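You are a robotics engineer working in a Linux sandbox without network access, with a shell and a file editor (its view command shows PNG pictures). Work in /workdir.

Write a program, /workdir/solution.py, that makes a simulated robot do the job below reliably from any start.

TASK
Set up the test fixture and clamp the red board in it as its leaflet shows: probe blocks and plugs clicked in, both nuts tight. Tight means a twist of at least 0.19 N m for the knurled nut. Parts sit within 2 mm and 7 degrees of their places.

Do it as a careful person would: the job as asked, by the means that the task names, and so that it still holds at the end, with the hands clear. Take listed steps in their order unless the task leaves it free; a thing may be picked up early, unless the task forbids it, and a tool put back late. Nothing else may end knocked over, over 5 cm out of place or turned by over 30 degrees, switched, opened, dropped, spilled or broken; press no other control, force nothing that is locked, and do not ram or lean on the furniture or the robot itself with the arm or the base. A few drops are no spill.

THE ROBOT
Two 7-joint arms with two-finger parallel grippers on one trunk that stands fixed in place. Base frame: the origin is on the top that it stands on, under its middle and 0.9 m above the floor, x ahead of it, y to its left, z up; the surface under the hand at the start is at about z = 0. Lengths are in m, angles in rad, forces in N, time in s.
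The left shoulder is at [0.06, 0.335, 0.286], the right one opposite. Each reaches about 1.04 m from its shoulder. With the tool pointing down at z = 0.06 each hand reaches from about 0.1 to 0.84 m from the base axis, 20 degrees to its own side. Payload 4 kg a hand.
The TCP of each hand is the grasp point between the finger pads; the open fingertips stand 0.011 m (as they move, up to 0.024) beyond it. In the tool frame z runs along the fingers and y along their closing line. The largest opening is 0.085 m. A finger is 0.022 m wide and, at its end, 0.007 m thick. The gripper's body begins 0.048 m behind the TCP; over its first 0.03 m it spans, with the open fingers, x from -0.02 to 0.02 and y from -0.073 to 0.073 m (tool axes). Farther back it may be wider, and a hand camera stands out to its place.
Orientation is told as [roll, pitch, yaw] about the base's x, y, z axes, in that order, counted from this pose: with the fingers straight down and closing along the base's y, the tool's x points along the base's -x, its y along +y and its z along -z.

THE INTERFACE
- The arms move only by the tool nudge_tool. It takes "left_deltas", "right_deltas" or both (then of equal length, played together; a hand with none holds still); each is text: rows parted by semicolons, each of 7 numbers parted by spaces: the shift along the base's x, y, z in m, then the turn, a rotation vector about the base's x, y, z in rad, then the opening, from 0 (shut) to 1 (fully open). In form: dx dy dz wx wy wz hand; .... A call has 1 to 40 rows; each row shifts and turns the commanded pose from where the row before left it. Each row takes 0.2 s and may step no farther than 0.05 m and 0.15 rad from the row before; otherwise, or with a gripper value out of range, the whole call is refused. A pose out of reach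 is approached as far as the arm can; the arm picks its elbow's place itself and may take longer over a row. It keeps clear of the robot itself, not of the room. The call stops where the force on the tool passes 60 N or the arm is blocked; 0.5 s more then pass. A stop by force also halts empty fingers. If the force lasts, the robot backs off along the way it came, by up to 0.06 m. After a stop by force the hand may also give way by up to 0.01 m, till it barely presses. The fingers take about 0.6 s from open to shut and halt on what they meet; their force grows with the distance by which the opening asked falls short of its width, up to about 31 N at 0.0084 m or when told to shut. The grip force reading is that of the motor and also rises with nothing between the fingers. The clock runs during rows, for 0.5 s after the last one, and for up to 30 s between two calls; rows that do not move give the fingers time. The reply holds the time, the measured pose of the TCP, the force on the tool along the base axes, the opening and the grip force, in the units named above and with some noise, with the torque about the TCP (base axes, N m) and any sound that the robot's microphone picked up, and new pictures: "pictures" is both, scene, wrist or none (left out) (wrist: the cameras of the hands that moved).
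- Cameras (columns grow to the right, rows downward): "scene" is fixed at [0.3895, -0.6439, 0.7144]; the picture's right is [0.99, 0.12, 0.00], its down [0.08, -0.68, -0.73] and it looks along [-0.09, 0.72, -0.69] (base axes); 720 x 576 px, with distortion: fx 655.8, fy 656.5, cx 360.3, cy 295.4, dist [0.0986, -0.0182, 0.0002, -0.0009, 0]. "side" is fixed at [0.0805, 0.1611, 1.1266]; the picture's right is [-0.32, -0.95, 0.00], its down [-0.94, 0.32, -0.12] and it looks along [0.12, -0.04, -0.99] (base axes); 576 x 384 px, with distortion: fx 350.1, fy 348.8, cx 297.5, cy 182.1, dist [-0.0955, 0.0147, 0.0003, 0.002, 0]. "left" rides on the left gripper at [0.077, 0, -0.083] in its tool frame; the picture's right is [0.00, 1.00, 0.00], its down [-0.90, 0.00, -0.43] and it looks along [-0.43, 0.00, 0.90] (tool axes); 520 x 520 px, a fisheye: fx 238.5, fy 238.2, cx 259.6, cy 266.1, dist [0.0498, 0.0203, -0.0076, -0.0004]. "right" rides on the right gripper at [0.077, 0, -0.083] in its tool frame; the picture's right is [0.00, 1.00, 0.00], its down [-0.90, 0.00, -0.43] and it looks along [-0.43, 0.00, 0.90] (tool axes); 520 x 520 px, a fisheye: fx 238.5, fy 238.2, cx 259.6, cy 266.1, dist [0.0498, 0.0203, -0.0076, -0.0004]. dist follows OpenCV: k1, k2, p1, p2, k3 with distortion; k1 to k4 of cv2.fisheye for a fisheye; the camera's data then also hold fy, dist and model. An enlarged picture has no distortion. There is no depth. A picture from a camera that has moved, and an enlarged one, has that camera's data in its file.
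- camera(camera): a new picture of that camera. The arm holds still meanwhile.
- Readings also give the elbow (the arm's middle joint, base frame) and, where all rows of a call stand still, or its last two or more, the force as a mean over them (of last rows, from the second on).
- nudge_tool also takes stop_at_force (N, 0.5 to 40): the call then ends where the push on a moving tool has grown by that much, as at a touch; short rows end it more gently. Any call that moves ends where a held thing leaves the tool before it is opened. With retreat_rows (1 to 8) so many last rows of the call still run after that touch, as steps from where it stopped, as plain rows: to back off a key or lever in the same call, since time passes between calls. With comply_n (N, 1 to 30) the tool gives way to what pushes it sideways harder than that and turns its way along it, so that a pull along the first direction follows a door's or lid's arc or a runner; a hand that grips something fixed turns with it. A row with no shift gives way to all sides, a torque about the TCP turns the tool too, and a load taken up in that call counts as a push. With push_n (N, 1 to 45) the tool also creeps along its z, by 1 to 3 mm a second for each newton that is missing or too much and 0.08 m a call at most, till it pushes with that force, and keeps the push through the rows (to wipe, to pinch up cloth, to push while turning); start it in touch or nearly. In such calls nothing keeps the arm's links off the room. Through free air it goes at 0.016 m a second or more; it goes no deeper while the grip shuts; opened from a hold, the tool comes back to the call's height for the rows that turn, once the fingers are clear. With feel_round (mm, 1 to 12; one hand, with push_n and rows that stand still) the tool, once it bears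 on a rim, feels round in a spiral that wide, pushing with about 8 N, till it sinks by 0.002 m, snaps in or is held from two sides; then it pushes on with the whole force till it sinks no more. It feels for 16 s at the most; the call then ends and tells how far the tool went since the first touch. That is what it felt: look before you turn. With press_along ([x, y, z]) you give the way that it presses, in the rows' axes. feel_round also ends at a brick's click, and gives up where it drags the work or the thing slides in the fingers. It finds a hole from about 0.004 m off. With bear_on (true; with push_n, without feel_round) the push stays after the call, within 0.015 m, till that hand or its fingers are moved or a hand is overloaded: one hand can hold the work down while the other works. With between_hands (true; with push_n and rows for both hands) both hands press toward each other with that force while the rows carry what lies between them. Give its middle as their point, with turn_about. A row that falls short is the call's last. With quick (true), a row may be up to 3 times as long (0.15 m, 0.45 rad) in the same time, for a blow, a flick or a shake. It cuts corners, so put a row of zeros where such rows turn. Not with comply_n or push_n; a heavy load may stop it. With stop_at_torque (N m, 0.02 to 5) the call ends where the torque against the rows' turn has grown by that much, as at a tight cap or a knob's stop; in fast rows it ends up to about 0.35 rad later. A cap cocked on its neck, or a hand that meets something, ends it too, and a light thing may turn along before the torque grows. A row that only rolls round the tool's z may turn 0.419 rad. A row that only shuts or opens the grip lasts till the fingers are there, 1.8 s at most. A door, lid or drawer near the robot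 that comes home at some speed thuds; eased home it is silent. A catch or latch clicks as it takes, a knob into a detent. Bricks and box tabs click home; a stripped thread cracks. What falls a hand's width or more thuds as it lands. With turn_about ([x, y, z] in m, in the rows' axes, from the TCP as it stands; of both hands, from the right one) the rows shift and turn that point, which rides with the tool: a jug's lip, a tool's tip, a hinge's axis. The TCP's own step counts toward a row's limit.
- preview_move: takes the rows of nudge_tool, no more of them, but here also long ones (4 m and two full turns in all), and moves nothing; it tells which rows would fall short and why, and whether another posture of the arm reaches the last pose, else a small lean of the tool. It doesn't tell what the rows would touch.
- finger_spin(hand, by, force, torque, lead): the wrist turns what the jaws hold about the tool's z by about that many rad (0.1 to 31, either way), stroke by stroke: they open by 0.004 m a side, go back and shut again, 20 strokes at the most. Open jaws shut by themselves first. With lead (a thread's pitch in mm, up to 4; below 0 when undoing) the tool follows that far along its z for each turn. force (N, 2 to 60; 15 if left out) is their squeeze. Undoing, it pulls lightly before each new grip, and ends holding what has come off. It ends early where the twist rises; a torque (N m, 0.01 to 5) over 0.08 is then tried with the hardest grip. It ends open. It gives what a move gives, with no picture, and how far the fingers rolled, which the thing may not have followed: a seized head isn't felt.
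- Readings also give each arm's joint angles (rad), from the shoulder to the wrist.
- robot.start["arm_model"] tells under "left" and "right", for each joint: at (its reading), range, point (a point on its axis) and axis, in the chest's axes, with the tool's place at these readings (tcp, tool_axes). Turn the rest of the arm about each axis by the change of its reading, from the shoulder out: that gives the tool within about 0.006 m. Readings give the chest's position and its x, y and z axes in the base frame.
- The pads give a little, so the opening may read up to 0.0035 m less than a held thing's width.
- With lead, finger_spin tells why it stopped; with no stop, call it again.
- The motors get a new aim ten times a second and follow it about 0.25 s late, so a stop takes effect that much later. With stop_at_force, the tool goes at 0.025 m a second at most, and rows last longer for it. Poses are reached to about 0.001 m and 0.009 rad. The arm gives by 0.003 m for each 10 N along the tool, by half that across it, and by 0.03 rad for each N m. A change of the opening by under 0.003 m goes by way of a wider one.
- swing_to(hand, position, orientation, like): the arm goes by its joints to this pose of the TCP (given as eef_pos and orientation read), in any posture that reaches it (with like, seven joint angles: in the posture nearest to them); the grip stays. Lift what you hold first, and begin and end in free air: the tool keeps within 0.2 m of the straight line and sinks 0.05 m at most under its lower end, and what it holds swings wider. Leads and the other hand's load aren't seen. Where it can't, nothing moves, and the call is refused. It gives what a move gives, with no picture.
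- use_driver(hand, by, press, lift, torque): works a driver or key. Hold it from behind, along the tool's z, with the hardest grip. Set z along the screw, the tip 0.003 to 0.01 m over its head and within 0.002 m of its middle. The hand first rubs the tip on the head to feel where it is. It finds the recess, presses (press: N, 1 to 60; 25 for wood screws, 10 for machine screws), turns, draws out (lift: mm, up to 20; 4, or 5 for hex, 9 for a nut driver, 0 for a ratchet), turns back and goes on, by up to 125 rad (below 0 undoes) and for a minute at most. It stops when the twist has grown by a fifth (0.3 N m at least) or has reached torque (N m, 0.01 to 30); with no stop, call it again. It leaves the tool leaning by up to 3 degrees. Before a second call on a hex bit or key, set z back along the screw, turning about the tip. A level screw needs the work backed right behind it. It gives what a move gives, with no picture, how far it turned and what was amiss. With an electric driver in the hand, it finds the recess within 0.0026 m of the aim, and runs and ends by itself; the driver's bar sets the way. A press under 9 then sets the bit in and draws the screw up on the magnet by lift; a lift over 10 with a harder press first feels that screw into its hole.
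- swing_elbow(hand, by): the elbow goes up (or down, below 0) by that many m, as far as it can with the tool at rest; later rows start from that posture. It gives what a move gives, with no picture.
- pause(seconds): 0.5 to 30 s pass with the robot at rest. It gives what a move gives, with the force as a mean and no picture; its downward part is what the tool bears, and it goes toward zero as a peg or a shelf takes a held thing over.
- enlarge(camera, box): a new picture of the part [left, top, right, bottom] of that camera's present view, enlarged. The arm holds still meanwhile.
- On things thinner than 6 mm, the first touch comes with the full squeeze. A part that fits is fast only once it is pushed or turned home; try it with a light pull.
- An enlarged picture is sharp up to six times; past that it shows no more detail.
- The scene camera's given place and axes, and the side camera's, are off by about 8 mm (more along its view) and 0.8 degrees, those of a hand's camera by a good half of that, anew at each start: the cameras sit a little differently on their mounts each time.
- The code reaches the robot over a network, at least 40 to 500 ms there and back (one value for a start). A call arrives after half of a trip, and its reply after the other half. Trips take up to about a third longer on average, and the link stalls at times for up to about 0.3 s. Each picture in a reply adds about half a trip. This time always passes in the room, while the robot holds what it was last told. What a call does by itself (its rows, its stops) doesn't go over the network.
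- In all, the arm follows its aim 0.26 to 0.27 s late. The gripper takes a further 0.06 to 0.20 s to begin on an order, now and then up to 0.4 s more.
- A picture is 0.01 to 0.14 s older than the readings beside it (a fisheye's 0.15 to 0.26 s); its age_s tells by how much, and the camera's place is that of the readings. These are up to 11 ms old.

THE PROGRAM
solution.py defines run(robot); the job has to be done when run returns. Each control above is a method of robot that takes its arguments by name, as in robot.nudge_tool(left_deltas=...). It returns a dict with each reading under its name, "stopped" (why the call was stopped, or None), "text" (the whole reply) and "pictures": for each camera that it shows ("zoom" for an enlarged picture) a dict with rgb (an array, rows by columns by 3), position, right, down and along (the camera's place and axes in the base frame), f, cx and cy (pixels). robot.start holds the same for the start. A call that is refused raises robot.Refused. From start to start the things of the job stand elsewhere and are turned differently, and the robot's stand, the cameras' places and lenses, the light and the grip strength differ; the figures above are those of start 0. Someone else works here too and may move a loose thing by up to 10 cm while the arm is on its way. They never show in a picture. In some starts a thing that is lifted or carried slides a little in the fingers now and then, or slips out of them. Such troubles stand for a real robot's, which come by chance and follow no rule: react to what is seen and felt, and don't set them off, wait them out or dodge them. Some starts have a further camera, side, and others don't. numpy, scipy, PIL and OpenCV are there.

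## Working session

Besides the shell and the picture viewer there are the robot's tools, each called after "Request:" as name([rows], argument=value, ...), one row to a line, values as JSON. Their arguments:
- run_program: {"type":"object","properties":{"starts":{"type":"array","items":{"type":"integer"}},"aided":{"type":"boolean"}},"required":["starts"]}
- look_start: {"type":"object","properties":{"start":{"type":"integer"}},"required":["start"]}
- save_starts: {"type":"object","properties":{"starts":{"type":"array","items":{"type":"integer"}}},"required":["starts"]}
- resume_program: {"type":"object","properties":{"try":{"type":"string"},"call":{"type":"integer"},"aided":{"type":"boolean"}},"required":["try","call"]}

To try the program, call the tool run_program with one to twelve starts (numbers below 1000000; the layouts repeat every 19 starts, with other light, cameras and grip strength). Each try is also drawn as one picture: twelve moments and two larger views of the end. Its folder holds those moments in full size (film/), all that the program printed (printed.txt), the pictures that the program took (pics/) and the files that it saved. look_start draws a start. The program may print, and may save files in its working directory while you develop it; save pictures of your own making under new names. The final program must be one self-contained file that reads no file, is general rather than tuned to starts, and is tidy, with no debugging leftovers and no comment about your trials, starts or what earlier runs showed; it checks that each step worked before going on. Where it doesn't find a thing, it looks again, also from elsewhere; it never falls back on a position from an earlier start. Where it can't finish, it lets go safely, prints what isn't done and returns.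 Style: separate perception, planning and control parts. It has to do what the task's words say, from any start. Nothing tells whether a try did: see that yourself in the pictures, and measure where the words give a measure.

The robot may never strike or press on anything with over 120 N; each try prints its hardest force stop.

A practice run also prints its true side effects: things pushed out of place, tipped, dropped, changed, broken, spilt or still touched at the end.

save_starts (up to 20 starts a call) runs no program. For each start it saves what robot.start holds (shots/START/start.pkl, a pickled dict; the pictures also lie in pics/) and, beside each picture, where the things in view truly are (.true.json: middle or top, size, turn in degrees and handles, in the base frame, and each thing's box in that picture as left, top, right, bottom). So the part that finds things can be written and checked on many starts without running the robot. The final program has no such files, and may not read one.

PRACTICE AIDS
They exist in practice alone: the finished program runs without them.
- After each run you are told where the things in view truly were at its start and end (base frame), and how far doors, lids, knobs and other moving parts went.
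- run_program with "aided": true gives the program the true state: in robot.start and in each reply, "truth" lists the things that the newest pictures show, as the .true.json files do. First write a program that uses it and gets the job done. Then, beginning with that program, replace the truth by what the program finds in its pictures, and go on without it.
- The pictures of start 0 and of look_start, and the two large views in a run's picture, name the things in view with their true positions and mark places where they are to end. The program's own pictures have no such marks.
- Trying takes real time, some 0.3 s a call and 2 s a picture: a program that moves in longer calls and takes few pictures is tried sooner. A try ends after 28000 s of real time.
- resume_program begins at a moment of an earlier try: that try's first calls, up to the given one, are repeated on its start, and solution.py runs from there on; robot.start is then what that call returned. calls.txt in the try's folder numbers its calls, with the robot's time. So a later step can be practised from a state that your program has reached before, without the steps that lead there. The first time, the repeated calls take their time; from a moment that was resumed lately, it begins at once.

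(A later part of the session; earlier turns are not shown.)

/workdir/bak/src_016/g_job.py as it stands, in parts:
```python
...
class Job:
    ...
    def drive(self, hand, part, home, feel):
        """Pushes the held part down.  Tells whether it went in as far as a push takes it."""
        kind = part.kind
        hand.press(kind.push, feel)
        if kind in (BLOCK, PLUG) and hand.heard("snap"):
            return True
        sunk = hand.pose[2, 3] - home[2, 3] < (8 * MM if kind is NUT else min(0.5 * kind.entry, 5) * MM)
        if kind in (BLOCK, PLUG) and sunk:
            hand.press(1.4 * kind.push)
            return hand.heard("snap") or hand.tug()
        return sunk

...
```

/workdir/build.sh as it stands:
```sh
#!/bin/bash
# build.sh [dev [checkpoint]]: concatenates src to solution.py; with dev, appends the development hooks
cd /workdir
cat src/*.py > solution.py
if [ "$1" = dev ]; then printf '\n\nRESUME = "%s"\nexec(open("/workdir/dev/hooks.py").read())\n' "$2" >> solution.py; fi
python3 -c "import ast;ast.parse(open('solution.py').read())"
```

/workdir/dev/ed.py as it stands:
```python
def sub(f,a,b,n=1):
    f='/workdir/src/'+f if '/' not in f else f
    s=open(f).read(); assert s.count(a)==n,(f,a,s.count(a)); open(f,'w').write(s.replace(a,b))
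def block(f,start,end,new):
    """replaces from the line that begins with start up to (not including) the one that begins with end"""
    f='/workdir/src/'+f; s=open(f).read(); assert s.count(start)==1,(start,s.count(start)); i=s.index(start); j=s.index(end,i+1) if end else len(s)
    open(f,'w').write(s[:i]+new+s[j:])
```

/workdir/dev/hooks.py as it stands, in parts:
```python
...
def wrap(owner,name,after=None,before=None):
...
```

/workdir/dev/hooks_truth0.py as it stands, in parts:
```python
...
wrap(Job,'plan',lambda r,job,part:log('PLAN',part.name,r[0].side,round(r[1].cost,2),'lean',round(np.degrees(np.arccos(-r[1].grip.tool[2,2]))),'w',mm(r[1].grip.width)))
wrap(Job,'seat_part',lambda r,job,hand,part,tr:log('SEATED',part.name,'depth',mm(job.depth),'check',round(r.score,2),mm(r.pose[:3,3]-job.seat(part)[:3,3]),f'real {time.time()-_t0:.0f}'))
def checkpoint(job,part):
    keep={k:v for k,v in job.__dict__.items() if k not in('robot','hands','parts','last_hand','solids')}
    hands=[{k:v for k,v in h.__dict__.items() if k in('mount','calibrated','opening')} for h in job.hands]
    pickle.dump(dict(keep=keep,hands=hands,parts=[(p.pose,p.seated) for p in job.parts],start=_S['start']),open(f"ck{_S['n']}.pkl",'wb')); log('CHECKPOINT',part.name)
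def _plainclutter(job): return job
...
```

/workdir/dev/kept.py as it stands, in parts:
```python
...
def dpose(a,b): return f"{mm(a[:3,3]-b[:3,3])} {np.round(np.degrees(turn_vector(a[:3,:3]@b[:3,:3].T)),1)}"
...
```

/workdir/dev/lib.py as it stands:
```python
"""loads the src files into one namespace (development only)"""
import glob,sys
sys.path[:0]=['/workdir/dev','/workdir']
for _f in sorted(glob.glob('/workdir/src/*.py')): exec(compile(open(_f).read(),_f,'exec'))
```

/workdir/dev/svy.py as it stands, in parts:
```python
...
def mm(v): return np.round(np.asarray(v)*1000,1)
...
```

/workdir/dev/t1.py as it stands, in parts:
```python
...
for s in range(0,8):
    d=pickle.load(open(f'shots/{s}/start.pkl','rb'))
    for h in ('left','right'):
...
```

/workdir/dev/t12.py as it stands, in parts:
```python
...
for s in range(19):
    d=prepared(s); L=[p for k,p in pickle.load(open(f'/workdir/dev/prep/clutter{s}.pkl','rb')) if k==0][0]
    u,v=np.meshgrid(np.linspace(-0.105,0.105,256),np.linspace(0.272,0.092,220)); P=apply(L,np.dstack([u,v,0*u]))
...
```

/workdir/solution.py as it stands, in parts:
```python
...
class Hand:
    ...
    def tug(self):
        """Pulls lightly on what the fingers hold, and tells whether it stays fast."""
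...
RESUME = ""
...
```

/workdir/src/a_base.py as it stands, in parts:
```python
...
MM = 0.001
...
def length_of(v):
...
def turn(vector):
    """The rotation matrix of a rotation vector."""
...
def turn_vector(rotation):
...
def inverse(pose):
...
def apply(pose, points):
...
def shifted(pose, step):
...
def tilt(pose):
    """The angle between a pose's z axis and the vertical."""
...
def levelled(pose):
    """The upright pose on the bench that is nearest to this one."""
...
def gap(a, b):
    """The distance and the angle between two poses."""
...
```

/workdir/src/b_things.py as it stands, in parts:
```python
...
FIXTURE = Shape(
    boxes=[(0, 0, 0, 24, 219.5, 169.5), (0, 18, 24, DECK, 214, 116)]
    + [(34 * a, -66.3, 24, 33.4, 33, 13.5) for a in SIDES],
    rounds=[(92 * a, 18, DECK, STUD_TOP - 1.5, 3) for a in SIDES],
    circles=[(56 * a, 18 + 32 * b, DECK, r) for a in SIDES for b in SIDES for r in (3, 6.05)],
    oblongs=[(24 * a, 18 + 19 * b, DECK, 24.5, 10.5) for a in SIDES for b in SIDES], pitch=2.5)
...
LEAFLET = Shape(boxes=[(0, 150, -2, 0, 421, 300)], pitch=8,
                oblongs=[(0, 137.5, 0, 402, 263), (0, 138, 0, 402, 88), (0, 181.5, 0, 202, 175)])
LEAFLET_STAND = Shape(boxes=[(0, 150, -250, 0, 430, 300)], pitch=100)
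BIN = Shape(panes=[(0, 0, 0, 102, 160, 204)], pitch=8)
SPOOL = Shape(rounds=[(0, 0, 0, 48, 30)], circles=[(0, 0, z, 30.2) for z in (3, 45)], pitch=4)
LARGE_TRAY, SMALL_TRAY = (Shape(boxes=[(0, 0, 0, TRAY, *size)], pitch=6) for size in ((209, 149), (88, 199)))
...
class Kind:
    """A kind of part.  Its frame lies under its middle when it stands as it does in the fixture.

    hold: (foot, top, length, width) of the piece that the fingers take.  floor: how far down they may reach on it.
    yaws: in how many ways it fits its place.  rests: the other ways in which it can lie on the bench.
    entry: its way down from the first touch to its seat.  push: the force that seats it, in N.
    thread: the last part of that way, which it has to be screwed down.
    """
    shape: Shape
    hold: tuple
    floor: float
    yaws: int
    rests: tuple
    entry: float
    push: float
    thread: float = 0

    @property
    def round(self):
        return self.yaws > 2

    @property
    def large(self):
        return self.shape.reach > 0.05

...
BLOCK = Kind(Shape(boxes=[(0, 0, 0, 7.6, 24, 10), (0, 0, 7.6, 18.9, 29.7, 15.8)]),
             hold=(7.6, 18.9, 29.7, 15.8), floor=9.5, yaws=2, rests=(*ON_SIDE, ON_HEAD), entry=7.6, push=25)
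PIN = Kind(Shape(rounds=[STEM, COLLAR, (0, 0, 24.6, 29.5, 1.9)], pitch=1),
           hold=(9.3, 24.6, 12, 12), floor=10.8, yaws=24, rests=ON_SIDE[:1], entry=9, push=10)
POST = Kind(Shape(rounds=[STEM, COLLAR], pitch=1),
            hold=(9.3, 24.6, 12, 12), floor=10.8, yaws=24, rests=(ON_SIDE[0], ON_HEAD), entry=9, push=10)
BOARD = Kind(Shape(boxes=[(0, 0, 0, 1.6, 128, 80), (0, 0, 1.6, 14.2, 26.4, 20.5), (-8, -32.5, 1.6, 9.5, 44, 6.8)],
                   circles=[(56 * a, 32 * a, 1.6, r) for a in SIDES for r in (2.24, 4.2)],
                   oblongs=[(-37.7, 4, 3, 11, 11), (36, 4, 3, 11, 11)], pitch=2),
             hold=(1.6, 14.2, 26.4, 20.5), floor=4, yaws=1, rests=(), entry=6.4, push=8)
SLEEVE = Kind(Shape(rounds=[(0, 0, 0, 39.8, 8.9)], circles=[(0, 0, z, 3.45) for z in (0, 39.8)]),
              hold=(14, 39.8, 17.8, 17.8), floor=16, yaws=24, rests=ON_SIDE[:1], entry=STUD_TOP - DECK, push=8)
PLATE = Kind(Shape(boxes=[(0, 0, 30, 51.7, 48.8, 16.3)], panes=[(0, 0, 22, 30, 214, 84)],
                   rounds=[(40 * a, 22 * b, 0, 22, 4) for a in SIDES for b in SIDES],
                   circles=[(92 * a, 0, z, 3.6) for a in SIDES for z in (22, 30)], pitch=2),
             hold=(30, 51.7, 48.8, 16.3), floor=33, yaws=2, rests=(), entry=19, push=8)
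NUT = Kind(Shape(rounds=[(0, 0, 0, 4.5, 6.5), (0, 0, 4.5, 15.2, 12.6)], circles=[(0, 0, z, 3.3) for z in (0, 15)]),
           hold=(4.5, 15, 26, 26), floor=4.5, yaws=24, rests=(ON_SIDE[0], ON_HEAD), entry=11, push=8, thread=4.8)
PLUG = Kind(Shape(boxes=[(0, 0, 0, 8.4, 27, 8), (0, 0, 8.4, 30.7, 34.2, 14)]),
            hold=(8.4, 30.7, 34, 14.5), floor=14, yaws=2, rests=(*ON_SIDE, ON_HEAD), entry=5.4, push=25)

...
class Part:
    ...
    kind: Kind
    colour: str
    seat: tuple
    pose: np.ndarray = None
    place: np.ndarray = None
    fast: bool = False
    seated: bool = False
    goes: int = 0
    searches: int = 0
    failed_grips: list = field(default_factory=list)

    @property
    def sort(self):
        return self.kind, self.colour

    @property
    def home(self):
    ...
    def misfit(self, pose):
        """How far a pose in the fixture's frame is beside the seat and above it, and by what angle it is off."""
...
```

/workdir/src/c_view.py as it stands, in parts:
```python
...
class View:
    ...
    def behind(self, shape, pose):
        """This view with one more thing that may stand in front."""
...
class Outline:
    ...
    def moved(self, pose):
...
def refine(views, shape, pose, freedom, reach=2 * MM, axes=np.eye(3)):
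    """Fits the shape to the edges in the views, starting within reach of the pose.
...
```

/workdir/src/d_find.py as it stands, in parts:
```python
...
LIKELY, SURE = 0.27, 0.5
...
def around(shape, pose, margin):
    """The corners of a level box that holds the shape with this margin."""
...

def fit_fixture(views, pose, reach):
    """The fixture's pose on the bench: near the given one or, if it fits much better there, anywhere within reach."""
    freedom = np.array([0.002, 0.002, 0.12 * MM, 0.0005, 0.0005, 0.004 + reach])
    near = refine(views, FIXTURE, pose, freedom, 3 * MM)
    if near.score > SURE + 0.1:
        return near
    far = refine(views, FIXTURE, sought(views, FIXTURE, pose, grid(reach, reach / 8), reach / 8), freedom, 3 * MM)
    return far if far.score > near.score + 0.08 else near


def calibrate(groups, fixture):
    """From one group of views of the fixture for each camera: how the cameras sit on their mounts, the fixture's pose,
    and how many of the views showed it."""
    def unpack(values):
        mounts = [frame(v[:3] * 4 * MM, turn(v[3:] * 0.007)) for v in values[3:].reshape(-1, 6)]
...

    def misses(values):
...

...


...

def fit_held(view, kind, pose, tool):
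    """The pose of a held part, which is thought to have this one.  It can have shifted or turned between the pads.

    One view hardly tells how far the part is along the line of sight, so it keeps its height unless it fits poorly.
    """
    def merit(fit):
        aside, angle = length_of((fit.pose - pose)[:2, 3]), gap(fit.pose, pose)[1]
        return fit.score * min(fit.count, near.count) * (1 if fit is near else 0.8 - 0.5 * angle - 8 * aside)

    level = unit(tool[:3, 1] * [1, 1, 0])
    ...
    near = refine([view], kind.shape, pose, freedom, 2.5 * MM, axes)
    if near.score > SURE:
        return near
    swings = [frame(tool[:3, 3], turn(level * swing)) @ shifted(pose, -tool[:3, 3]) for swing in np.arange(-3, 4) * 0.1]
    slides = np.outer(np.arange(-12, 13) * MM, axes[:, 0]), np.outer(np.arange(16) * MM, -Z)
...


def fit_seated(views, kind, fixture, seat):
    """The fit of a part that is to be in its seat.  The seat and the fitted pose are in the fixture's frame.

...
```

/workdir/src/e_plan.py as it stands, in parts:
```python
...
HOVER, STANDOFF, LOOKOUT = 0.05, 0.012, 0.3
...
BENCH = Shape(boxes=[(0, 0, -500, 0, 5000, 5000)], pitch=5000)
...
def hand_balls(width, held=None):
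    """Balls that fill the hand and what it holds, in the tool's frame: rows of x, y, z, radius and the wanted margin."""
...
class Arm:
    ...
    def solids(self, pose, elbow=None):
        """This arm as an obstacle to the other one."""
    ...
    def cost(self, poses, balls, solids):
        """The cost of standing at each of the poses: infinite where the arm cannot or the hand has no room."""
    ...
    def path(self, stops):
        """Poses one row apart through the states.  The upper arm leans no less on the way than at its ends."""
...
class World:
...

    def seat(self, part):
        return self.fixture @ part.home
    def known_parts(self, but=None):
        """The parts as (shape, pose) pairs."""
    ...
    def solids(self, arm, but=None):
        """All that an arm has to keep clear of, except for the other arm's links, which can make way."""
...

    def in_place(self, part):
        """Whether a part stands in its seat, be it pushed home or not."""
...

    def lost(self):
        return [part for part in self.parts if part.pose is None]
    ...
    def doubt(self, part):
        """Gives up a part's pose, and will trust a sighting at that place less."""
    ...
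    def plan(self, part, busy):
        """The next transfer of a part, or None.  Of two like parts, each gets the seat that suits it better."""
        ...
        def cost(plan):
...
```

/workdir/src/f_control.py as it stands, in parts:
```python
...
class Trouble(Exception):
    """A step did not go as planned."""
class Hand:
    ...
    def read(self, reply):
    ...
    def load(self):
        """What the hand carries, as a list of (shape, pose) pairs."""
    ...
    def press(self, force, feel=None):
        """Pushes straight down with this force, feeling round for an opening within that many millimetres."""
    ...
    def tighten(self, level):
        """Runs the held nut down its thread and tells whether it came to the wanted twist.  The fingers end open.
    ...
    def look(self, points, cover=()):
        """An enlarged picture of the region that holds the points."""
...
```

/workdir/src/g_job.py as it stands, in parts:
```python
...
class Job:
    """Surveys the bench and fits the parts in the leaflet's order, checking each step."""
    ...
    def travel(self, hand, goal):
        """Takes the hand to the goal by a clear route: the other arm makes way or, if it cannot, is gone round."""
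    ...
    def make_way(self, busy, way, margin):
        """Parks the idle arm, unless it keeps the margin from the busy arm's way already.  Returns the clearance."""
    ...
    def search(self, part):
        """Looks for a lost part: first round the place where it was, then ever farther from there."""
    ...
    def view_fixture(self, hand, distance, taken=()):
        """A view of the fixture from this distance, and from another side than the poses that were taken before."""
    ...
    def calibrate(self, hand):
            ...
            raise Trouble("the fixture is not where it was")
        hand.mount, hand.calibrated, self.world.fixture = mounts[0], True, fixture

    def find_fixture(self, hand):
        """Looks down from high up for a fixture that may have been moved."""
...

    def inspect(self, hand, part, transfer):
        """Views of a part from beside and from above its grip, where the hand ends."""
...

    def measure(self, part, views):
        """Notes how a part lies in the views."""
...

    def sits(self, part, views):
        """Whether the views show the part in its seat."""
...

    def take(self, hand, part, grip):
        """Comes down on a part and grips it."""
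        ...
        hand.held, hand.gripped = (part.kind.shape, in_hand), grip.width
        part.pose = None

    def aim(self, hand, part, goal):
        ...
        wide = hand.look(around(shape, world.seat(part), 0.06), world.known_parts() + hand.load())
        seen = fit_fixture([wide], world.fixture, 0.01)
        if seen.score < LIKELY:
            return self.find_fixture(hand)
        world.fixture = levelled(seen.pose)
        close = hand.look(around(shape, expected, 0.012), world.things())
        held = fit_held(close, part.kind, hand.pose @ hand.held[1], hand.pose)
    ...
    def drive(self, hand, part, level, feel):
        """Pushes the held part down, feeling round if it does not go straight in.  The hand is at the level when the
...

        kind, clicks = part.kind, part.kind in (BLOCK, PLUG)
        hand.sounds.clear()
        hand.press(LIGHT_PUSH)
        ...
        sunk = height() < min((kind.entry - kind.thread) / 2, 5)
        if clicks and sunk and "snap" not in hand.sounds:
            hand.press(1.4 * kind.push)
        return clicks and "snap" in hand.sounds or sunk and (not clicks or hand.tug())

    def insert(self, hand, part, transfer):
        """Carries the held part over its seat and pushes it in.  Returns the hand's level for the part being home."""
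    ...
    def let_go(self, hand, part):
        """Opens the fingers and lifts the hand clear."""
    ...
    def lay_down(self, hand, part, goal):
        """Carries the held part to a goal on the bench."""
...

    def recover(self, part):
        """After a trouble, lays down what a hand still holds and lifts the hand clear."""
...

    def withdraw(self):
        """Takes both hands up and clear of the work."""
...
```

```bash
cd /workdir && cat > /tmp/e3.py <<'E'
import sys; sys.path.insert(0,'/workdir/dev')
from ed import *
sub('b_things.py',"    thread: the last part of that way, which it has to be screwed down.\n","    clicks: it has a catch.  thread: the last part of its way down, for which it has to be screwed.\n")
sub('b_things.py',"    thread: float = 0\n","    clicks: bool = False\n    thread: float = 0\n")
sub('b_things.py',"entry=7.6, push=25)","entry=7.6, push=25, clicks=True)")
sub('b_things.py',"entry=5.4, push=25)","entry=5.4, push=25, clicks=True)")
block('d_find.py','def fit_seated(',None,'''def fit_seated(views, kind, seat):
    """The fit of a part that is to be in its seat.  It keeps the seat's height: standing too high shows as standing beside."""
    return refine(views, kind.shape, seat, np.array([0.001, 0.001, 0, 0.003, 0.003, 0 if kind.round else 0.005]), 2.5 * MM)
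''')
block('e_plan.py','    def in_place(','    def lost(','''    def misfit(self, part):
        return part.misfit(inverse(self.fixture) @ part.pose)

    def in_place(self, part):
        """Whether a part stands in its seat, be it pushed home or not."""
        beside, above, angle = self.misfit(part)
        upright = angle < (0.25 if part.kind.round else 0.1)
        return part.seated or upright and beside < 5 * MM and above < 0.7 * part.kind.entry * MM

    def loosen(self, part):
        """Notes that a catch let go while this part was seated: those near it have to be pushed home again."""
        for other in self.parts:
            near = length_of((self.seat(other) - self.seat(part))[:3, 3]) < 0.05
            if other.fast and other.kind.clicks and near and not part.kind.large:
                other.pose, other.fast, other.seated = self.seat(other), False, False

''')
block('g_job.py','    def inspect(','    def measure(','''    def inspect(self, hand, part, transfer, margin):
        """Views of a part with this margin, from beside and then from above its grip."""
        world, hover = self.world, shifted(transfer.pick, HOVER * Z)
        hand.opening, views = transfer.grip.opening, []
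        ways = np.array([turn(Z * k * np.pi / 6) @ X for k in range(12)])
        asides = np.array([shifted(hover, 0.02 * Z + 0.07 * way) for way in ways])
        costs = hand.arm.cost(asides, hand_balls(hand.opening), world.solids(hand.arm)) + (ways @ hover[:3, 0]).clip(0)
        best = costs.argmin()
        for pose in (asides[best] if np.isfinite(costs[best]) else shifted(hover, 0.05 * Z), hover):
            self.travel(hand, pose)
            views.append(hand.look(around(part.kind.shape, part.pose, margin), world.known_parts(part) + world.furnishings))
        return views

''')
block('g_job.py','    def sits(','    def take(','''    def follow_fixture(self, views):
        """Notes where the fixture stands in close views, and tells whether they show it."""
        seen = fit_fixture(views, self.world.fixture, 0.01)
        if seen.score > LIKELY:
            self.world.fixture = levelled(seen.pose)
        return seen.score > LIKELY

    def sits(self, part, views):
        """Whether the views show the part in its seat."""
        world = self.world
        self.follow_fixture([view.behind(part.kind.shape, world.seat(part)) for view in views])
        fit = fit_seated([view.behind(FIXTURE, world.fixture) for view in views], part.kind, world.seat(part))
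        beside, _, angle = part.misfit(inverse(world.fixture) @ fit.pose)
        return fit.score > 0.42 and beside < 1.8 * MM and angle < 0.07

''')
sub('g_job.py','''        seen = fit_fixture([wide], world.fixture, 0.01)
        if seen.score < LIKELY:
            return self.find_fixture(hand)
        world.fixture = levelled(seen.pose)
''','''        if not self.follow_fixture([wide]):
            self.find_fixture(hand)
            return None
''')
sub('g_job.py','''        kind, clicks = part.kind, part.kind in (BLOCK, PLUG)
''','''        kind = part.kind
''')
sub('g_job.py','''        if clicks and sunk and "snap" not in hand.sounds:
            hand.press(1.4 * kind.push)
        return clicks and "snap" in hand.sounds or sunk and (not clicks or hand.tug())
''','''        if not kind.clicks:
            return sunk
        if sunk and "snap" not in hand.sounds:
            hand.press(1.4 * kind.push)
        return "snap" in hand.sounds or sunk and hand.tug()
''')
block('g_job.py','    def seat(self','    def recover(','''    def seat(self, hand, part, transfer, level):
        """Seats the held part and checks it.  A level is given if it stands in its seat already."""
        world = self.world
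        if level is None or not self.drive(hand, part, level, 2):
            level = self.insert(hand, part, transfer)
        part.fast = hand.tighten(level) if part.kind.thread else not transfer.grip.short
        self.let_go(hand, part)
        if "pop" in hand.sounds:
            world.loosen(part)
        if part.fast:
            view = hand.look(around(part.kind.shape, world.seat(part), 0.04), world.known_parts(part))
            part.seated = self.sits(part, [view])

    def approach(self, hand, part, transfer):
        """Brings the hand over a part and looks at it closely.  A part that is fast may then prove to be seated."""
        world = self.world
        self.make_way(hand, np.array([transfer.pick, transfer.goal @ transfer.grip.tool]), 0.1)
        at_seat = length_of((part.pose - world.seat(part))[:3, 3]) < 0.015
        views = self.inspect(hand, part, transfer, 0.04 if at_seat else 0.015)
        part.seated = at_seat and self.sits(part, views) and part.fast
        if not part.seated:
            self.measure(part, views)
            beside, above, angle = world.misfit(part)
            part.seated = part.fast and max(beside, above) < 2 * MM and angle < 0.1

    def fit(self, part):
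        """One go at a part: it is seated, or laid down for a better grip, or found to lie otherwise than thought."""
        world = self.world
        if part.pose is None:
            self.search(part)
        transfer = world.plan(part, self.busy.arm)
        if transfer is None:
            world.doubt(part)
            raise Trouble("there is no way to grip it")
        hand, grip = self.hands[world.arms.index(transfer.arm)], transfer.grip
        if not hand.calibrated:
            return self.calibrate(hand)
        part.failed_grips.append((hand.arm, transfer.pick))
        self.approach(hand, part, transfer)
        distance, angle = gap(transfer.pick, part.pose @ grip.tool)
        if part.seated or distance > 5 * MM or angle > 0.15:
            part.failed_grips.pop()
            return
        in_place, above = world.in_place(part), world.misfit(part)[1]
        self.take(hand, part, grip)
        part.failed_grips.pop()
        if transfer.seating:
            self.seat(hand, part, transfer, hand.pose[2, 3] - above if in_place else None)
        else:
            self.lay_down(hand, part, transfer.goal)

''')
sub('g_job.py',"        part.pose = None\n","        part.pose, part.fast = None, False\n")
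E
python3 /tmp/e3.py; python3 dev/undef.py | grep -v "unused in"
cat > dev/hooks_now.py <<'E'
VERBOSE=False
KINDS={'plug':PLUG,'nut':NUT,'pin':PIN,'plate':PLATE,'block':BLOCK,'board':BOARD,'sleeve':SLEEVE,'post':POST}
KNAME={v:k for k,v in KINDS.items()}
FURN=[LEAFLET,BIN,SPOOL,LARGE_TRAY,SMALL_TRAY,LEAFLET_STAND,BENCH]
def pack(v):
    return dict(given=v.given,pose=v.pose,focal=v.focal,centre=v.centre,fisheye=v.fisheye,white=v.white,png=cv2.imencode('.png',v.rgb)[1],
                cover=[(s.boxes,s.rounds,p) for s,p in v.cover])
def keep(tag,views,**kw):
    _S['k']+=1; pickle.dump(dict(views=[pack(v) for v in views],n=_S['n'],truth=_S['spy'].truth,**kw),open(f"v{_S['k']:03d}_{tag}.pkl",'wb')); return f"v{_S['k']:03d}"
def r2(x): return round(float(x),2)
def true_of(kind,pose):
    T=_S['spy'].truth
    if not T: return ''
    T=T['things'] if isinstance(T,dict) else T
    h=apply(pose,kind.shape.hull); m=apply(pose,kind.shape.middle)
    t=min(T,key=lambda t:np.linalg.norm(t['centre']-m)); d=mm(t['centre']-m)
    return f"true{d} t{t['tilt']}" if np.linalg.norm(d)<25 else 'true?'
wrap(G,'calibrate',lambda r,groups,f:log('calib',[(mm(m[:3,3]),mm(turn_vector(m[:3,:3]))) for m in r[0]],dpose(r[1],f),'n',r[2]))
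def _conf(r,views,kind,colour,pose):
    log('  confirm',keep('confirm',views,kind=KNAME[kind],colour=colour,pose=pose,fit=r.pose),r2(r.score),dpose(r.pose,pose),'at',mm(apply(r.pose,kind.shape.middle)),'tilt',round(np.degrees(tilt(r.pose))),true_of(kind,r.pose))
wrap(G,'confirm',_conf)
def _held(r,view,kind,pose,tool):
    log('  held',keep('held',[view],kind=KNAME[kind],pose=pose,tool=tool,fit=r.pose),r2(r.score),r.count,dpose(inverse(tool)@r.pose,inverse(tool)@pose),true_of(kind,r.pose))
wrap(G,'fit_held',_held)
def _fix(r,views,pose,reach):
    log('  fixture',keep('fixture',views,pose=pose,fit=r.pose),r2(r.score),r.count,dpose(r.pose,pose))
wrap(G,'fit_fixture',_fix)
def _seated(r,views,kind,seat):
    log('  seated?',keep('seated',views,kind=KNAME[kind],pose=seat,fit=r.pose),r2(r.score),r.count,dpose(r.pose,seat),true_of(kind,seat))
wrap(G,'fit_seated',_seated)
def _plan(r,world,part,busy):
    if r is None: return log('PLAN',part.name,None)
    log('PLAN',part.name,'LR'[world.arms.index(r.arm)],'seat' if r.seating else 'STAGE',r2(r.cost),'lean',round(np.degrees(np.arccos(-r.pick[2,2]))),round(np.degrees(np.arccos(-(r.goal@r.grip.tool)[2,2]))),'w',mm(r.grip.width),'short',mm(r.grip.short),f'real {time.time()-_t0:.0f}')
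wrap(World,'plan',_plan)
def _drive0(job,hand,part,level,feel): _S['d0']=hand.pose; _S['h']=[]
wrap(Hand,'press',lambda r,hand,force,feel=None:_S.setdefault('h',[]).append(hand.pose[2,3]))
wrap(Job,'drive',lambda r,job,hand,part,level,feel:log('  drive',r,'heights',mm(np.array([_S['d0'][2,3]]+_S['h'])-level),'moved',dpose(hand.pose,_S['d0'])),_drive0)
wrap(Job,'take',lambda r,job,hand,part,grip:log('  took w',mm(hand.width),'of',mm(grip.width),mm((hand.held[1]-inverse(grip.tool))[:3,3])))
wrap(World,'note',lambda r,world,s:log('NOTE',' '.join(f"{x.sort[1]}-{KNAME[x.sort[0]]}:{r2(x.belief)}" for x in s if x.belief<0.5 or len(s)<5),'n',len(s),'lost',[p.name for p in world.lost()]))
_tinit=Trouble.__init__
def _trouble(self,*a): _tinit(self,*a); log('TROUBLE',*a)
Trouble.__init__=_trouble
def checkpoint(job,part):
    w=job.world
    d=dict(fixture=w.fixture,middle=w.middle,area=w.area,doubts=w.doubts,eyes=job.eyes,busy=job.hands.index(job.busy),
           furn=[(FURN.index(s),p) for s,p in w.furnishings],parts=[{k:getattr(p,k) for k in('pose','place','fast','seated','searches')} for p in w.parts],
           hands=[{k:getattr(h,k) for k in('mount','calibrated','opening','gripped','pose','elbow','width')} for h in job.hands])
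    pickle.dump(d,open(f"ck{_S['n']}.pkl",'wb'))
wrap(Job,'fit',lambda r,job,part:log('SEATED' if part.seated else 'again',part.name),checkpoint)
NUT_TEST=True
def _after_work(r,job):
    w=job.world
    checkpoint(job,None)
    for part in [p for p in w.parts if p.kind is NUT]*NUT_TEST:
        part.pose=w.seat(part); part.failed_grips=[]; tr=w.plan(part,job.busy.arm); hand=job.hands[w.arms.index(tr.arm)]
        job.make_way(hand,np.array([tr.pick]),0.1); job.sits(part,job.inspect(hand,part,tr,0.04)); part.pose=w.seat(part)
        job.take(hand,part,tr.grip); log('NUT TEST',part.name)
        hand.read(hand.robot.finger_spin(hand=hand.side,by=3,lead=1,torque=0.22)); hand.opening=hand.width
        job.let_go(hand,part)
wrap(Job,'work',_after_work)
def _last_look(r,job):
    try: job.view_fixture(job.busy,0.3)
    except Trouble: pass
wrap(Job,'withdraw',_last_look)
_run=run
def run(robot):
    spy=_S['spy']=Spy(robot)
    try:
        if RESUME:
            folder=os.path.dirname(RESUME); ck=pickle.load(open(RESUME,'rb')); _S['n']=int(re.findall(r'ck(\d+)',RESUME)[0])
            spy.start=pickle.load(open(folder+'/start.pkl','rb')); pickle.dump(spy.start,open('start.pkl','wb'))
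            def survey(job):
                w=job.world; r=spy.pause(seconds=0.5)
                w.fixture,w.middle,w.area,w.doubts,job.eyes,job.busy=ck['fixture'],ck['middle'],ck['area'],ck['doubts'],ck['eyes'],job.hands[ck['busy']]
                w.furnishings=[(FURN[k],p) for k,p in ck['furn']]
                for p,d in zip(w.parts,ck['parts']): p.__dict__.update(d)
                for h,d in zip(job.hands,ck['hands']): h.__dict__.update(d); h.read(r)
            Job.survey=survey
        else: pickle.dump(dict(robot.start),open('start.pkl','wb'))
        _run(spy)
    except Exception: log(traceback.format_exc()); print('EXCEPTION')
    log('END',f'real {time.time()-_t0:.0f}')
E
cat dev/t3.py dev/plan_test.py; ls runs/016_start9/ck* | tr '\n' ' '
```

```text
undefined []
unused ['run']
long lines []
from svy import *
import sys,lib
from multiprocessing import Pool
cv2.setNumThreads(1)
def one(s):
    d=prepared(s); t=time.time(); w=world_of(s,d,False)
    job=Job.__new__(Job); job.world=w; box=[]; note=w.note; w.note=lambda r:(box.extend(r),note(r))
    job.find_parts([(None,x[1],x[2]) for x in d['shots']],*w.area)
    used=[(x.belief,*x.sort,x.pose) for x in box if any(p.pose is x.pose for p in w.parts)]; rest=[x for x in box if not any(p.pose is x.pose for p in w.parts)]
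    print(judge(s,used),'| spare',[(KNAME[x.sort[0]],round(float(x.belief),2)) for x in rest][:3],round(time.time()-t),flush=True)
    pickle.dump([p.pose for p in w.parts],open(f'dev/prep/found{s}.pkl','wb'))
with Pool(2) as P: P.map(one,list(map(int,sys.argv[1:])),1)
from svy import *
import sys
from multiprocessing import Pool
def one(s):
    w=world_of(s); line=[]; t0=time.time(); busy=None
    for p in w.parts:
        if p.pose is None: line.append(p.name+' LOST'); continue
        txt=''
        for k in range(4):
            tr=w.plan(p,busy)
            if tr is None: txt+=f"NONE{mm(p.pose[:2,3]).astype(int)}"; break
            busy=tr.arm; txt+=f"{'lr'[w.arms.index(tr.arm)]}{tr.cost:.1f}/{np.degrees(np.arccos(-tr.grip.tool[2,2])):.0f}"+('w' if tr.grip.width>0.0262 else '')+('' if tr.seating else '>')
            p.pose=tr.goal
            if tr.seating: break
        p.pose=w.seat(p); p.seated=True
        if '>' in txt or 'NONE' in txt or tr.cost>1.2: line.append(KNAME[p.kind]+':'+txt)
    print(s,' '.join(line),f'{time.time()-t0:.0f}s',flush=True)
with Pool(2) as P: P.map(one,list(map(int,sys.argv[1:])),1)
runs/016_start9/ck115.pkl runs/016_start9/ck132.pkl runs/016_start9/ck143.pkl runs/016_start9/ck159.pkl runs/016_start9/ck176.pkl runs/016_start9/ck192.pkl runs/016_start9/ck196.pkl runs/016_start9/ck211.pkl runs/016_start9/ck223.pkl runs/016_start9/ck239.pkl runs/016_start9/ck251.pkl runs/016_start9/ck260.pkl runs/016_start9/ck300.pkl runs/016_start9/ck315.pkl runs/016_start9/ck331.pkl runs/016_start9/ck347.pkl runs/016_start9/ck367.pkl runs/016_start9/ck371.pkl runs/016_start9/ck392.pkl runs/016_start9/ck396.pkl runs/016_start9/ck397.pkl runs/016_start9/ck412.pkl runs/016_start9/ck427.pkl runs/016_start9/ck68.pkl runs/016_start9/ck79.pkl runs/016_start9/ck99.pkl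 
```

```bash
cd /workdir && cat > dev/t16.py <<'E'
from kept import *
import time
for f in sorted(glob.glob('/workdir/runs/016_start[09]/v*_held.pkl'))[::3]:
    d=load(f); v=d['views'][0]; k=d['kind']; out=[]
    base=fit_held(v,k,d['pose'],d['tool'])
    for shift in ([0,0,4],[0,0,9]):
        t=time.time(); r=fit_held(v,k,shifted(base.pose,np.array(shift)*MM),d['tool']); out.append(f"{r.score:.2f} {mm((r.pose-base.pose)[:3,3])} {np.degrees(gap(r.pose,base.pose)[1]):.0f}")
    print(d['tag'],KNAME[k],f"{base.score:.2f}",dpose(base.pose,d['pose']),'|',' | '.join(out),f'{time.time()-t:.1f}s')
E
cd dev && OMP_NUM_THREADS=1 python3 t16.py; cd .. ; OMP_NUM_THREADS=1 python3 dev/plan_test.py 0 1
```

```text
016_0:003 block 0.77 [-1.  -0.5 -0.1] [-0.2  0.   0.2] | 0.66 [-0.   1.8  3.9] 1 | 0.75 [0.  0.3 1. ] 1 0.4s
016_0:018 block 0.88 [ 0.2 -0.   0. ] [-0.  -0.6  0.2] | 0.63 [-0.4 -0.   4. ] 0 | 0.85 [ 3.5  0.  -6.6] 6 0.4s
016_0:032 post 0.56 [ 0.5 -0.3 -0. ] [0.6 0.  0. ] | 0.59 [0.3 2.8 4. ] 0 | 0.64 [ 0.5 -1.3  0. ] 5 0.4s
016_0:045 post 0.71 [ 0.7 -0.3 -0. ] [-0.2  0.  -0. ] | 0.58 [0.7 1.9 4. ] 0 | 0.69 [0.2 0.4 1. ] 0 0.3s
016_0:058 sleeve 0.70 [-1.   0.2 -0. ] [-0.4  0.3 -0. ] | 0.60 [1.3 1.5 4. ] 1 | 0.75 [-1.  -1.1 -2.9] 1 0.3s
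016_0:071 nut 0.75 [ 0.2 -0.7 -0.1] [-0.2  1.2 -0. ] | 0.76 [-0.1 -0.  -0.1] 0 | 0.67 [-0.9 -0.3  0.9] 1 0.4s
016_0:080 plug 0.67 [-0.1 -1.6  0.1] [-0.6 -0.2  0.1] | 0.64 [-0.1 -2.3  4. ] 0 | 0.54 [-0.1 -0.4  9. ] 1 0.0s
016_9:003 block 0.80 [-0.5  0.4 -0. ] [ 0.3  0.  -0. ] | 0.65 [-0.1 -2.6  3.9] 2 | 0.80 [-0.   0.2  0. ] 0 0.3s
016_9:015 block 0.81 [-0.1 -1.1 -0. ] [0.6 0.1 0. ] | 0.66 [-0.1  1.9  3.9] 1 | 0.77 [-0.   0.7  0.9] 0 0.3s
016_9:028 post 0.65 [-0.5  1.1 -0. ] [ 0.1 -0.1 -0. ] | 0.63 [ 0.3 -3.4  3.9] 0 | 0.72 [-0.2  1.6 -0.1] 5 0.3s
016_9:043 sleeve 0.67 [-0.6 -1.3 -0. ] [-0.5  0.3 -0. ] | 0.51 [0.7 2.  4. ] 0 | 0.63 [-0.8 -2.  -3.9] 1 0.3s
016_9:055 nut 0.84 [ 0.1 -0.6 -0. ] [ 0. -0. -0.] | 0.61 [ 2.1 -1.   4. ] 1 | 0.69 [ 1.4 -0.8  1.9] 1 0.3s
016_9:069 plug 0.66 [-0.7  0.   0. ] [-0.   0.3  0.1] | 0.63 [-3.3 -0.7  3.9] 0 | 0.76 [-0.1  0.3 -1.9] 5 0.3s
0 block:r1.3/18w 6s
1 block:l3.1/36 8s
```

```bash
cd /workdir && cat > /tmp/e4.py <<'E'
import sys; sys.path.insert(0,'/workdir/dev')
from ed import *
sub('d_find.py','''        aside, angle = length_of((fit.pose - pose)[:2, 3]), gap(fit.pose, pose)[1]
        return fit.score * min(fit.count, near.count) * (1 if fit is near else 0.8 - 0.5 * angle - 8 * aside)
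''','''        moved = apply(fit.pose, kind.core) - apply(pose, kind.core)
        doubt = min(0.2, 60 * length_of(moved[:2])) + 12 * abs(moved[2]) + 1.2 * gap(fit.pose, pose)[1]
        return fit.score * min(fit.count, near.count) * (1 - doubt)
''')
sub('d_find.py','''    if near.score > SURE:
        return near
    swings''','''    if near.score > SURE + 0.05 and gap(near.pose, pose)[0] < 2 * MM:
        return near
    swings''')
sub('d_find.py',"One view hardly tells how far the part is along the line of sight, so it keeps its height unless it fits poorly.","One view hardly tells how far it is along the line of sight: a large shift is rather taken for a slide downward.")
E
python3 /tmp/e4.py; cd dev; sed -i 's/\[::3\]/[::2]/' t16.py; OMP_NUM_THREADS=1 python3 t16.py
```

```text
016_0:003 block 0.77 [-1.  -0.5 -0.1] [-0.2  0.   0.2] | 0.66 [-0.   1.8  3.9] 1 | 0.75 [0.  0.3 1. ] 1 0.3s
016_0:011 block 0.73 [ 0.6 -0.1 -0.1] [-0.1  0.1  0.1] | 0.61 [-0.2  1.7  4. ] 1 | 0.74 [0.  0.4 1.9] 2 0.3s
016_0:023 pin 0.61 [-1.   1.7  0. ] [-0.1 -0.2  0. ] | 0.60 [-0.1  0.3  0. ] 1 | 0.62 [ 0.1 -1.2  1. ] 1 0.3s
016_0:032 post 0.56 [ 0.5 -0.3 -0. ] [0.6 0.  0. ] | 0.65 [ 0.4  0.2 -0. ] 1 | 0.64 [ 0.5 -1.3  0. ] 5 0.3s
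016_0:040 post 0.63 [ 0.2 -1.4 -0. ] [-1.3  0.6  0. ] | 0.64 [0.6 1.1 4. ] 0 | 0.76 [-1.2 -2.  -3.7] 5 0.3s
016_0:050 board 0.63 [0.8 0.1 0.1] [-0.1 -0.1 -0.1] | 0.54 [ 0. -0.  2.] 2 | 0.48 [0.2 0.  4.1] 5 0.5s
016_0:058 sleeve 0.70 [-1.   0.2 -0. ] [-0.4  0.3 -0. ] | 0.60 [1.3 1.5 4. ] 1 | 0.75 [-1.  -1.1 -2.9] 1 0.3s
016_0:067 nut 0.74 [ 1.2  0.6 -0.1] [-0.4  0.2 -0. ] | 0.75 [ 0.   0.1 -0.1] 0 | 0.75 [ 0.   0.1 -0.1] 0 0.3s
016_0:076 plug 0.38 [0.9 0.1 0. ] [-0.2  0.   0. ] | 0.68 [0.  2.2 4.2] 1 | 0.68 [ 0.1 -1.6  9. ] 0 0.0s
016_0:080 plug 0.67 [-0.1 -1.6  0.1] [-0.6 -0.2  0.1] | 0.69 [ 0.  -0.2  0. ] 0 | 0.54 [-0.1 -0.4  9. ] 1 0.3s
016_0:090 plug 0.58 [-1.3  1.1  0. ] [-0.1  0.3  0.1] | 0.60 [ 0.7 -0.1 -1. ] 1 | 0.54 [ 3.5 -0.4 -4.4] 6 0.3s
016_9:007 block 0.84 [ 0.4  0.1 -0.1] [-0.2  0.   0. ] | 0.65 [-0.2  0.8  4. ] 0 | 0.72 [0.  0.5 3. ] 1 0.3s
016_9:015 block 0.81 [-0.1 -1.1 -0. ] [0.6 0.1 0. ] | 0.66 [-0.1  1.9  3.9] 1 | 0.77 [-0.   0.7  0.9] 0 0.3s
016_9:023 pin 0.68 [-0.5  0.6 -0. ] [0.5 0.2 0. ] | 0.67 [ 0.1 -0.6  1. ] 0 | 0.59 [ 0.4 -2.1  3. ] 1 0.3s
016_9:033 post 0.79 [-0.7 -0.9 -0.1] [ 0.8 -0.4 -0. ] | 0.59 [-0.6 -0.7  4. ] 1 | 0.56 [-2.  -1.9  9. ] 0 0.3s
016_9:043 sleeve 0.67 [-0.6 -1.3 -0. ] [-0.5  0.3 -0. ] | 0.71 [-0.4 -1.  -2. ] 1 | 0.63 [-0.8 -2.  -3.9] 1 0.3s
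016_9:051 plate 0.55 [ 0.  -0.6  0. ] [ 0.  -0.1 -0.1] | 0.54 [ 0.1 -0.4  2. ] 1 | 0.35 [-0.1 -0.1  9. ] 2 0.4s
016_9:060 nut 0.76 [-0.3  0.6 -0.1] [-0.  -0.1 -0. ] | 0.77 [ 0.1 -0.1 -0.1] 0 | 0.77 [ 0.1 -0.1 -0.1] 0 0.3s
016_9:069 plug 0.66 [-0.7  0.   0. ] [-0.   0.3  0.1] | 0.63 [ 0.5  0.2 -0.9] 0 | 0.76 [-0.1  0.3 -1.9] 5 0.3s
```

```bash
cd /workdir && cp -r src bak/src_017 && ./build.sh dev
```

```text
(no output)
```

Request:
run_program(starts=[20,27,33,34], aided=true)

```text
start 20: the program ran to its end; ended at 1097 s after 404 calls; force stops 0; side effects: none; picture: runs/017_start20/film.png
truly, at the start (base frame, m): test fixture middle [0.309, 0.199, 0.047], turned -95.0 degrees; locating pin middle [0.144, 0.298, 0.016], turned -96.0 degrees; support post middle [0.136, 0.488, 0.012], turned 79.0 degrees; stop sleeve middle [0.175, 0.254, 0.02], turned -143.0 degrees; locating pin middle [0.442, 0.23, 0.016], turned -118.0 degrees; support post middle [0.194, 0.528, 0.012], turned 176.0 degrees; stop sleeve middle [0.462, 0.19, 0.02], turned 46.0 degrees; sensor board middle [0.265, -0.008, 0.02], turned -90.0 degrees; pressure plate middle [0.511, -0.049, 0.026], turned -179.0 degrees; probe block middle [0.407, 0.554, 0.012], turned 171.0 degrees; probe block middle [0.52, 0.41, 0.012], turned 167.0 degrees; probe block middle [0.13, 0.371, 0.012], turned -148.0 degrees; probe block middle [0.498, 0.48, 0.012], turned 44.0 degrees; knurled nut middle [0.351, 0.354, 0.008], turned 47.0 degrees; knurled nut middle [0.23, 0.347, 0.008], turned 8.0 degrees; coding plug middle [0.125, 0.109, 0.016], turned -148.0 degrees
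truly, at the end (base frame, m): test fixture middle [0.309, 0.2, 0.047], turned -95.0 degrees; locating pin middle [0.354, 0.14, 0.043], turned -39.0 degrees; support post middle [0.29, 0.145, 0.039], turned 46.0 degrees; stop sleeve middle [0.334, 0.29, 0.056], turned -162.0 degrees; locating pin middle [0.3, 0.257, 0.043], turned -138.0 degrees; support post middle [0.363, 0.251, 0.039], turned 96.0 degrees; stop sleeve middle [0.319, 0.107, 0.056], turned 57.0 degrees; sensor board middle [0.327, 0.198, 0.059], turned -95.0 degrees; pressure plate middle [0.326, 0.198, 0.08], turned -95.0 degrees; probe block middle [0.348, 0.22, 0.04], turned 85.0 degrees; probe block middle [0.344, 0.173, 0.04], turned 85.0 degrees; probe block middle [0.31, 0.224, 0.04], turned -94.0 degrees; probe block middle [0.306, 0.176, 0.04], turned -95.0 degrees; knurled nut middle [0.334, 0.29, 0.091], turned 5.0 degrees; knurled nut middle [0.319, 0.106, 0.091], turned -32.0 degrees; coding plug middle [0.246, 0.239, 0.044], turned -95.0 degrees
Done: the board is clamped in the fixture.

start 27: the program ran to its end; ended at 294 s after 137 calls; force stops 0; side effects: none; picture: runs/017_start27/film.png
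truly, at the start (base frame, m): test fixture middle [0.362, 0.13, 0.047], turned -90.0 degrees; locating pin middle [0.53, 0.25, 0.016], turned 111.0 degrees; support post middle [0.13, 0.354, 0.012], turned 8.0 degrees; stop sleeve middle [0.315, 0.465, 0.02], turned -41.0 degrees; locating pin middle [0.538, 0.434, 0.016], turned -88.0 degrees; support post middle [0.354, 0.405, 0.016], turned -110.0 degrees; stop sleeve middle [0.507, 0.103, 0.02], turned 30.0 degrees; sensor board middle [0.183, 0.168, 0.007], turned -27.0 degrees; pressure plate middle [0.411, -0.184, 0.026], turned -111.0 degrees; probe block middle [0.52, 0.315, 0.012], turned -71.0 degrees; probe block middle [0.1, 0.396, 0.012], turned -165.0 degrees; probe block middle [0.484, 0.256, 0.012], turned 90.0 degrees; probe block middle [0.076, 0.194, 0.012], turned -109.0 degrees; knurled nut middle [0.499, 0.176, 0.008], turned 2.0 degrees; knurled nut middle [0.415, 0.336, 0.02], turned 1.0 degrees; coding plug middle [0.482, -0.019, 0.016], turned 125.0 degrees
truly, at the end (base frame, m): test fixture middle [0.362, 0.13, 0.047], turned -90.0 degrees; locating pin middle [0.53, 0.25, 0.016], turned 111.0 degrees; support post middle [0.13, 0.354, 0.012], turned 8.0 degrees; stop sleeve middle [0.315, 0.465, 0.02], turned -41.0 degrees; locating pin middle [0.538, 0.434, 0.016], turned -88.0 degrees; support post middle [0.354, 0.405, 0.016], turned -110.0 degrees; stop sleeve middle [0.507, 0.103, 0.02], turned 30.0 degrees; sensor board middle [0.183, 0.168, 0.007], turned -27.0 degrees; pressure plate middle [0.411, -0.184, 0.026], turned -111.0 degrees; probe block middle [0.399, 0.154, 0.04], turned -90.0 degrees; probe block middle [0.1, 0.396, 0.012], turned -165.0 degrees; probe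 block middle [0.484, 0.256, 0.012], turned 90.0 degrees; probe block middle [0.076, 0.194, 0.012], turned -109.0 degrees; knurled nut middle [0.499, 0.176, 0.008], turned 2.0 degrees; knurled nut middle [0.415, 0.336, 0.02], turned 1.0 degrees; coding plug middle [0.482, -0.019, 0.016], turned 125.0 degrees
Stopped (yellow probe block: the left hand was stopped on its way).
Not done: yellow probe block, blue probe block, orange probe block, front locating pin, back locating pin, back support post, front support post, red board, left stop sleeve, right stop sleeve, pressure plate, left knurled nut, right knurled nut, purple plug, white plug.

start 33: the program ran to its end; ended at 1148 s after 488 calls; force stops 0; side effects: none; picture: runs/017_start33/film.png
truly, at the start (base frame, m): test fixture middle [0.362, 0.23, 0.047], turned -90.0 degrees; locating pin middle [0.248, 0.085, 0.016], turned -67.0 degrees; support post middle [0.117, 0.469, 0.012], turned -127.0 degrees; stop sleeve middle [0.187, 0.327, 0.02], turned 18.0 degrees; locating pin middle [0.149, 0.391, 0.016], turned -49.0 degrees; support post middle [0.528, 0.401, 0.012], turned 11.0 degrees; stop sleeve middle [0.338, 0.571, 0.02], turned 172.0 degrees; sensor board middle [0.356, 0.024, 0.02], turned -96.0 degrees; pressure plate middle [0.488, -0.067, 0.026], turned 97.0 degrees; probe block middle [0.527, 0.477, 0.012], turned 106.0 degrees; probe block middle [0.191, 0.401, 0.012], turned 139.0 degrees; probe block middle [0.227, 0.257, 0.012], turned 17.0 degrees; probe block middle [0.156, 0.247, 0.012], turned 163.0 degrees; knurled nut middle [0.216, 0.482, 0.008], turned 95.0 degrees; knurled nut middle [0.49, 0.537, 0.008], turned 127.0 degrees; coding plug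 middle [0.213, 0.008, 0.016], turned -123.0 degrees
truly, at the end (base frame, m): test fixture middle [0.362, 0.23, 0.047], turned -90.0 degrees; locating pin middle [0.412, 0.174, 0.043], turned -82.0 degrees; support post middle [0.412, 0.286, 0.039], turned -171.0 degrees; stop sleeve middle [0.379, 0.138, 0.056], turned -14.0 degrees; locating pin middle [0.348, 0.286, 0.043], turned -80.0 degrees; support post middle [0.348, 0.174, 0.039], turned -19.0 degrees; stop sleeve middle [0.38, 0.321, 0.056], turned 128.0 degrees; sensor board middle [0.38, 0.23, 0.059], turned -91.0 degrees; pressure plate middle [0.379, 0.23, 0.08], turned 90.0 degrees; probe block middle [0.399, 0.254, 0.04], turned 90.0 degrees; probe block middle [0.399, 0.206, 0.04], turned 90.0 degrees; probe block middle [0.361, 0.254, 0.04], turned 90.0 degrees; probe block middle [0.361, 0.206, 0.04], turned 90.0 degrees; knurled nut middle [0.379, 0.138, 0.091], turned -35.0 degrees; knurled nut middle [0.38, 0.322, 0.091], turned 66.0 degrees; coding plug middle [0.296, 0.264, 0.044], turned -90.0 degrees
Done: the board is clamped in the fixture.

start 34: the program ran to its end; ended at 1277 s after 441 calls; force stops 0; side effects: none; picture: runs/017_start34/film.png
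truly, at the start (base frame, m): test fixture middle [0.362, 0.13, 0.047], turned -90.0 degrees; locating pin middle [0.19, 0.266, 0.016], turned -93.0 degrees; support post middle [0.483, 0.21, 0.012], turned 151.0 degrees; stop sleeve middle [0.491, 0.089, 0.02], turned 24.0 degrees; locating pin middle [0.515, 0.333, 0.016], turned -23.0 degrees; support post middle [0.139, 0.14, 0.012], turned -172.0 degrees; stop sleeve middle [0.472, 0.465, 0.02], turned -163.0 degrees; sensor board middle [0.184, 0.019, 0.007], turned -14.0 degrees; pressure plate middle [0.433, -0.114, 0.026], turned 103.0 degrees; probe block middle [0.12, 0.232, 0.012], turned 89.0 degrees; probe block middle [0.212, 0.183, 0.012], turned -21.0 degrees; probe block middle [0.214, 0.11, 0.012], turned -118.0 degrees; probe block middle [0.35, 0.457, 0.012], turned -135.0 degrees; knurled nut middle [0.175, 0.381, 0.008], turned -51.0 degrees; knurled nut middle [0.263, 0.417, 0.021], turned -138.0 degrees; coding plug middle [0.069, -0.069, 0.016], turned -171.0 degrees
truly, at the end (base frame, m): test fixture middle [0.362, 0.13, 0.047], turned -90.0 degrees; locating pin middle [0.412, 0.075, 0.043], turned -123.0 degrees; support post middle [0.412, 0.186, 0.039], turned 150.0 degrees; stop sleeve middle [0.38, 0.038, 0.056], turned 10.0 degrees; locating pin middle [0.348, 0.186, 0.043], turned -53.0 degrees; support post middle [0.348, 0.074, 0.039], turned 157.0 degrees; stop sleeve middle [0.38, 0.222, 0.056], turned 167.0 degrees; sensor board middle [0.38, 0.131, 0.059], turned -90.0 degrees; pressure plate middle [0.38, 0.13, 0.08], turned 90.0 degrees; probe block middle [0.399, 0.154, 0.04], turned 91.0 degrees; probe block middle [0.399, 0.106, 0.04], turned -91.0 degrees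; probe block middle [0.361, 0.154, 0.04], turned -90.0 degrees; probe block middle [0.361, 0.106, 0.04], turned 90.0 degrees; knurled nut middle [0.38, 0.038, 0.091], turned -137.0 degrees; knurled nut middle [0.38, 0.222, 0.091], turned 91.0 degrees; coding plug middle [0.296, 0.164, 0.044], turned -89.0 degrees
Done: the board is clamped in the fixture.
```

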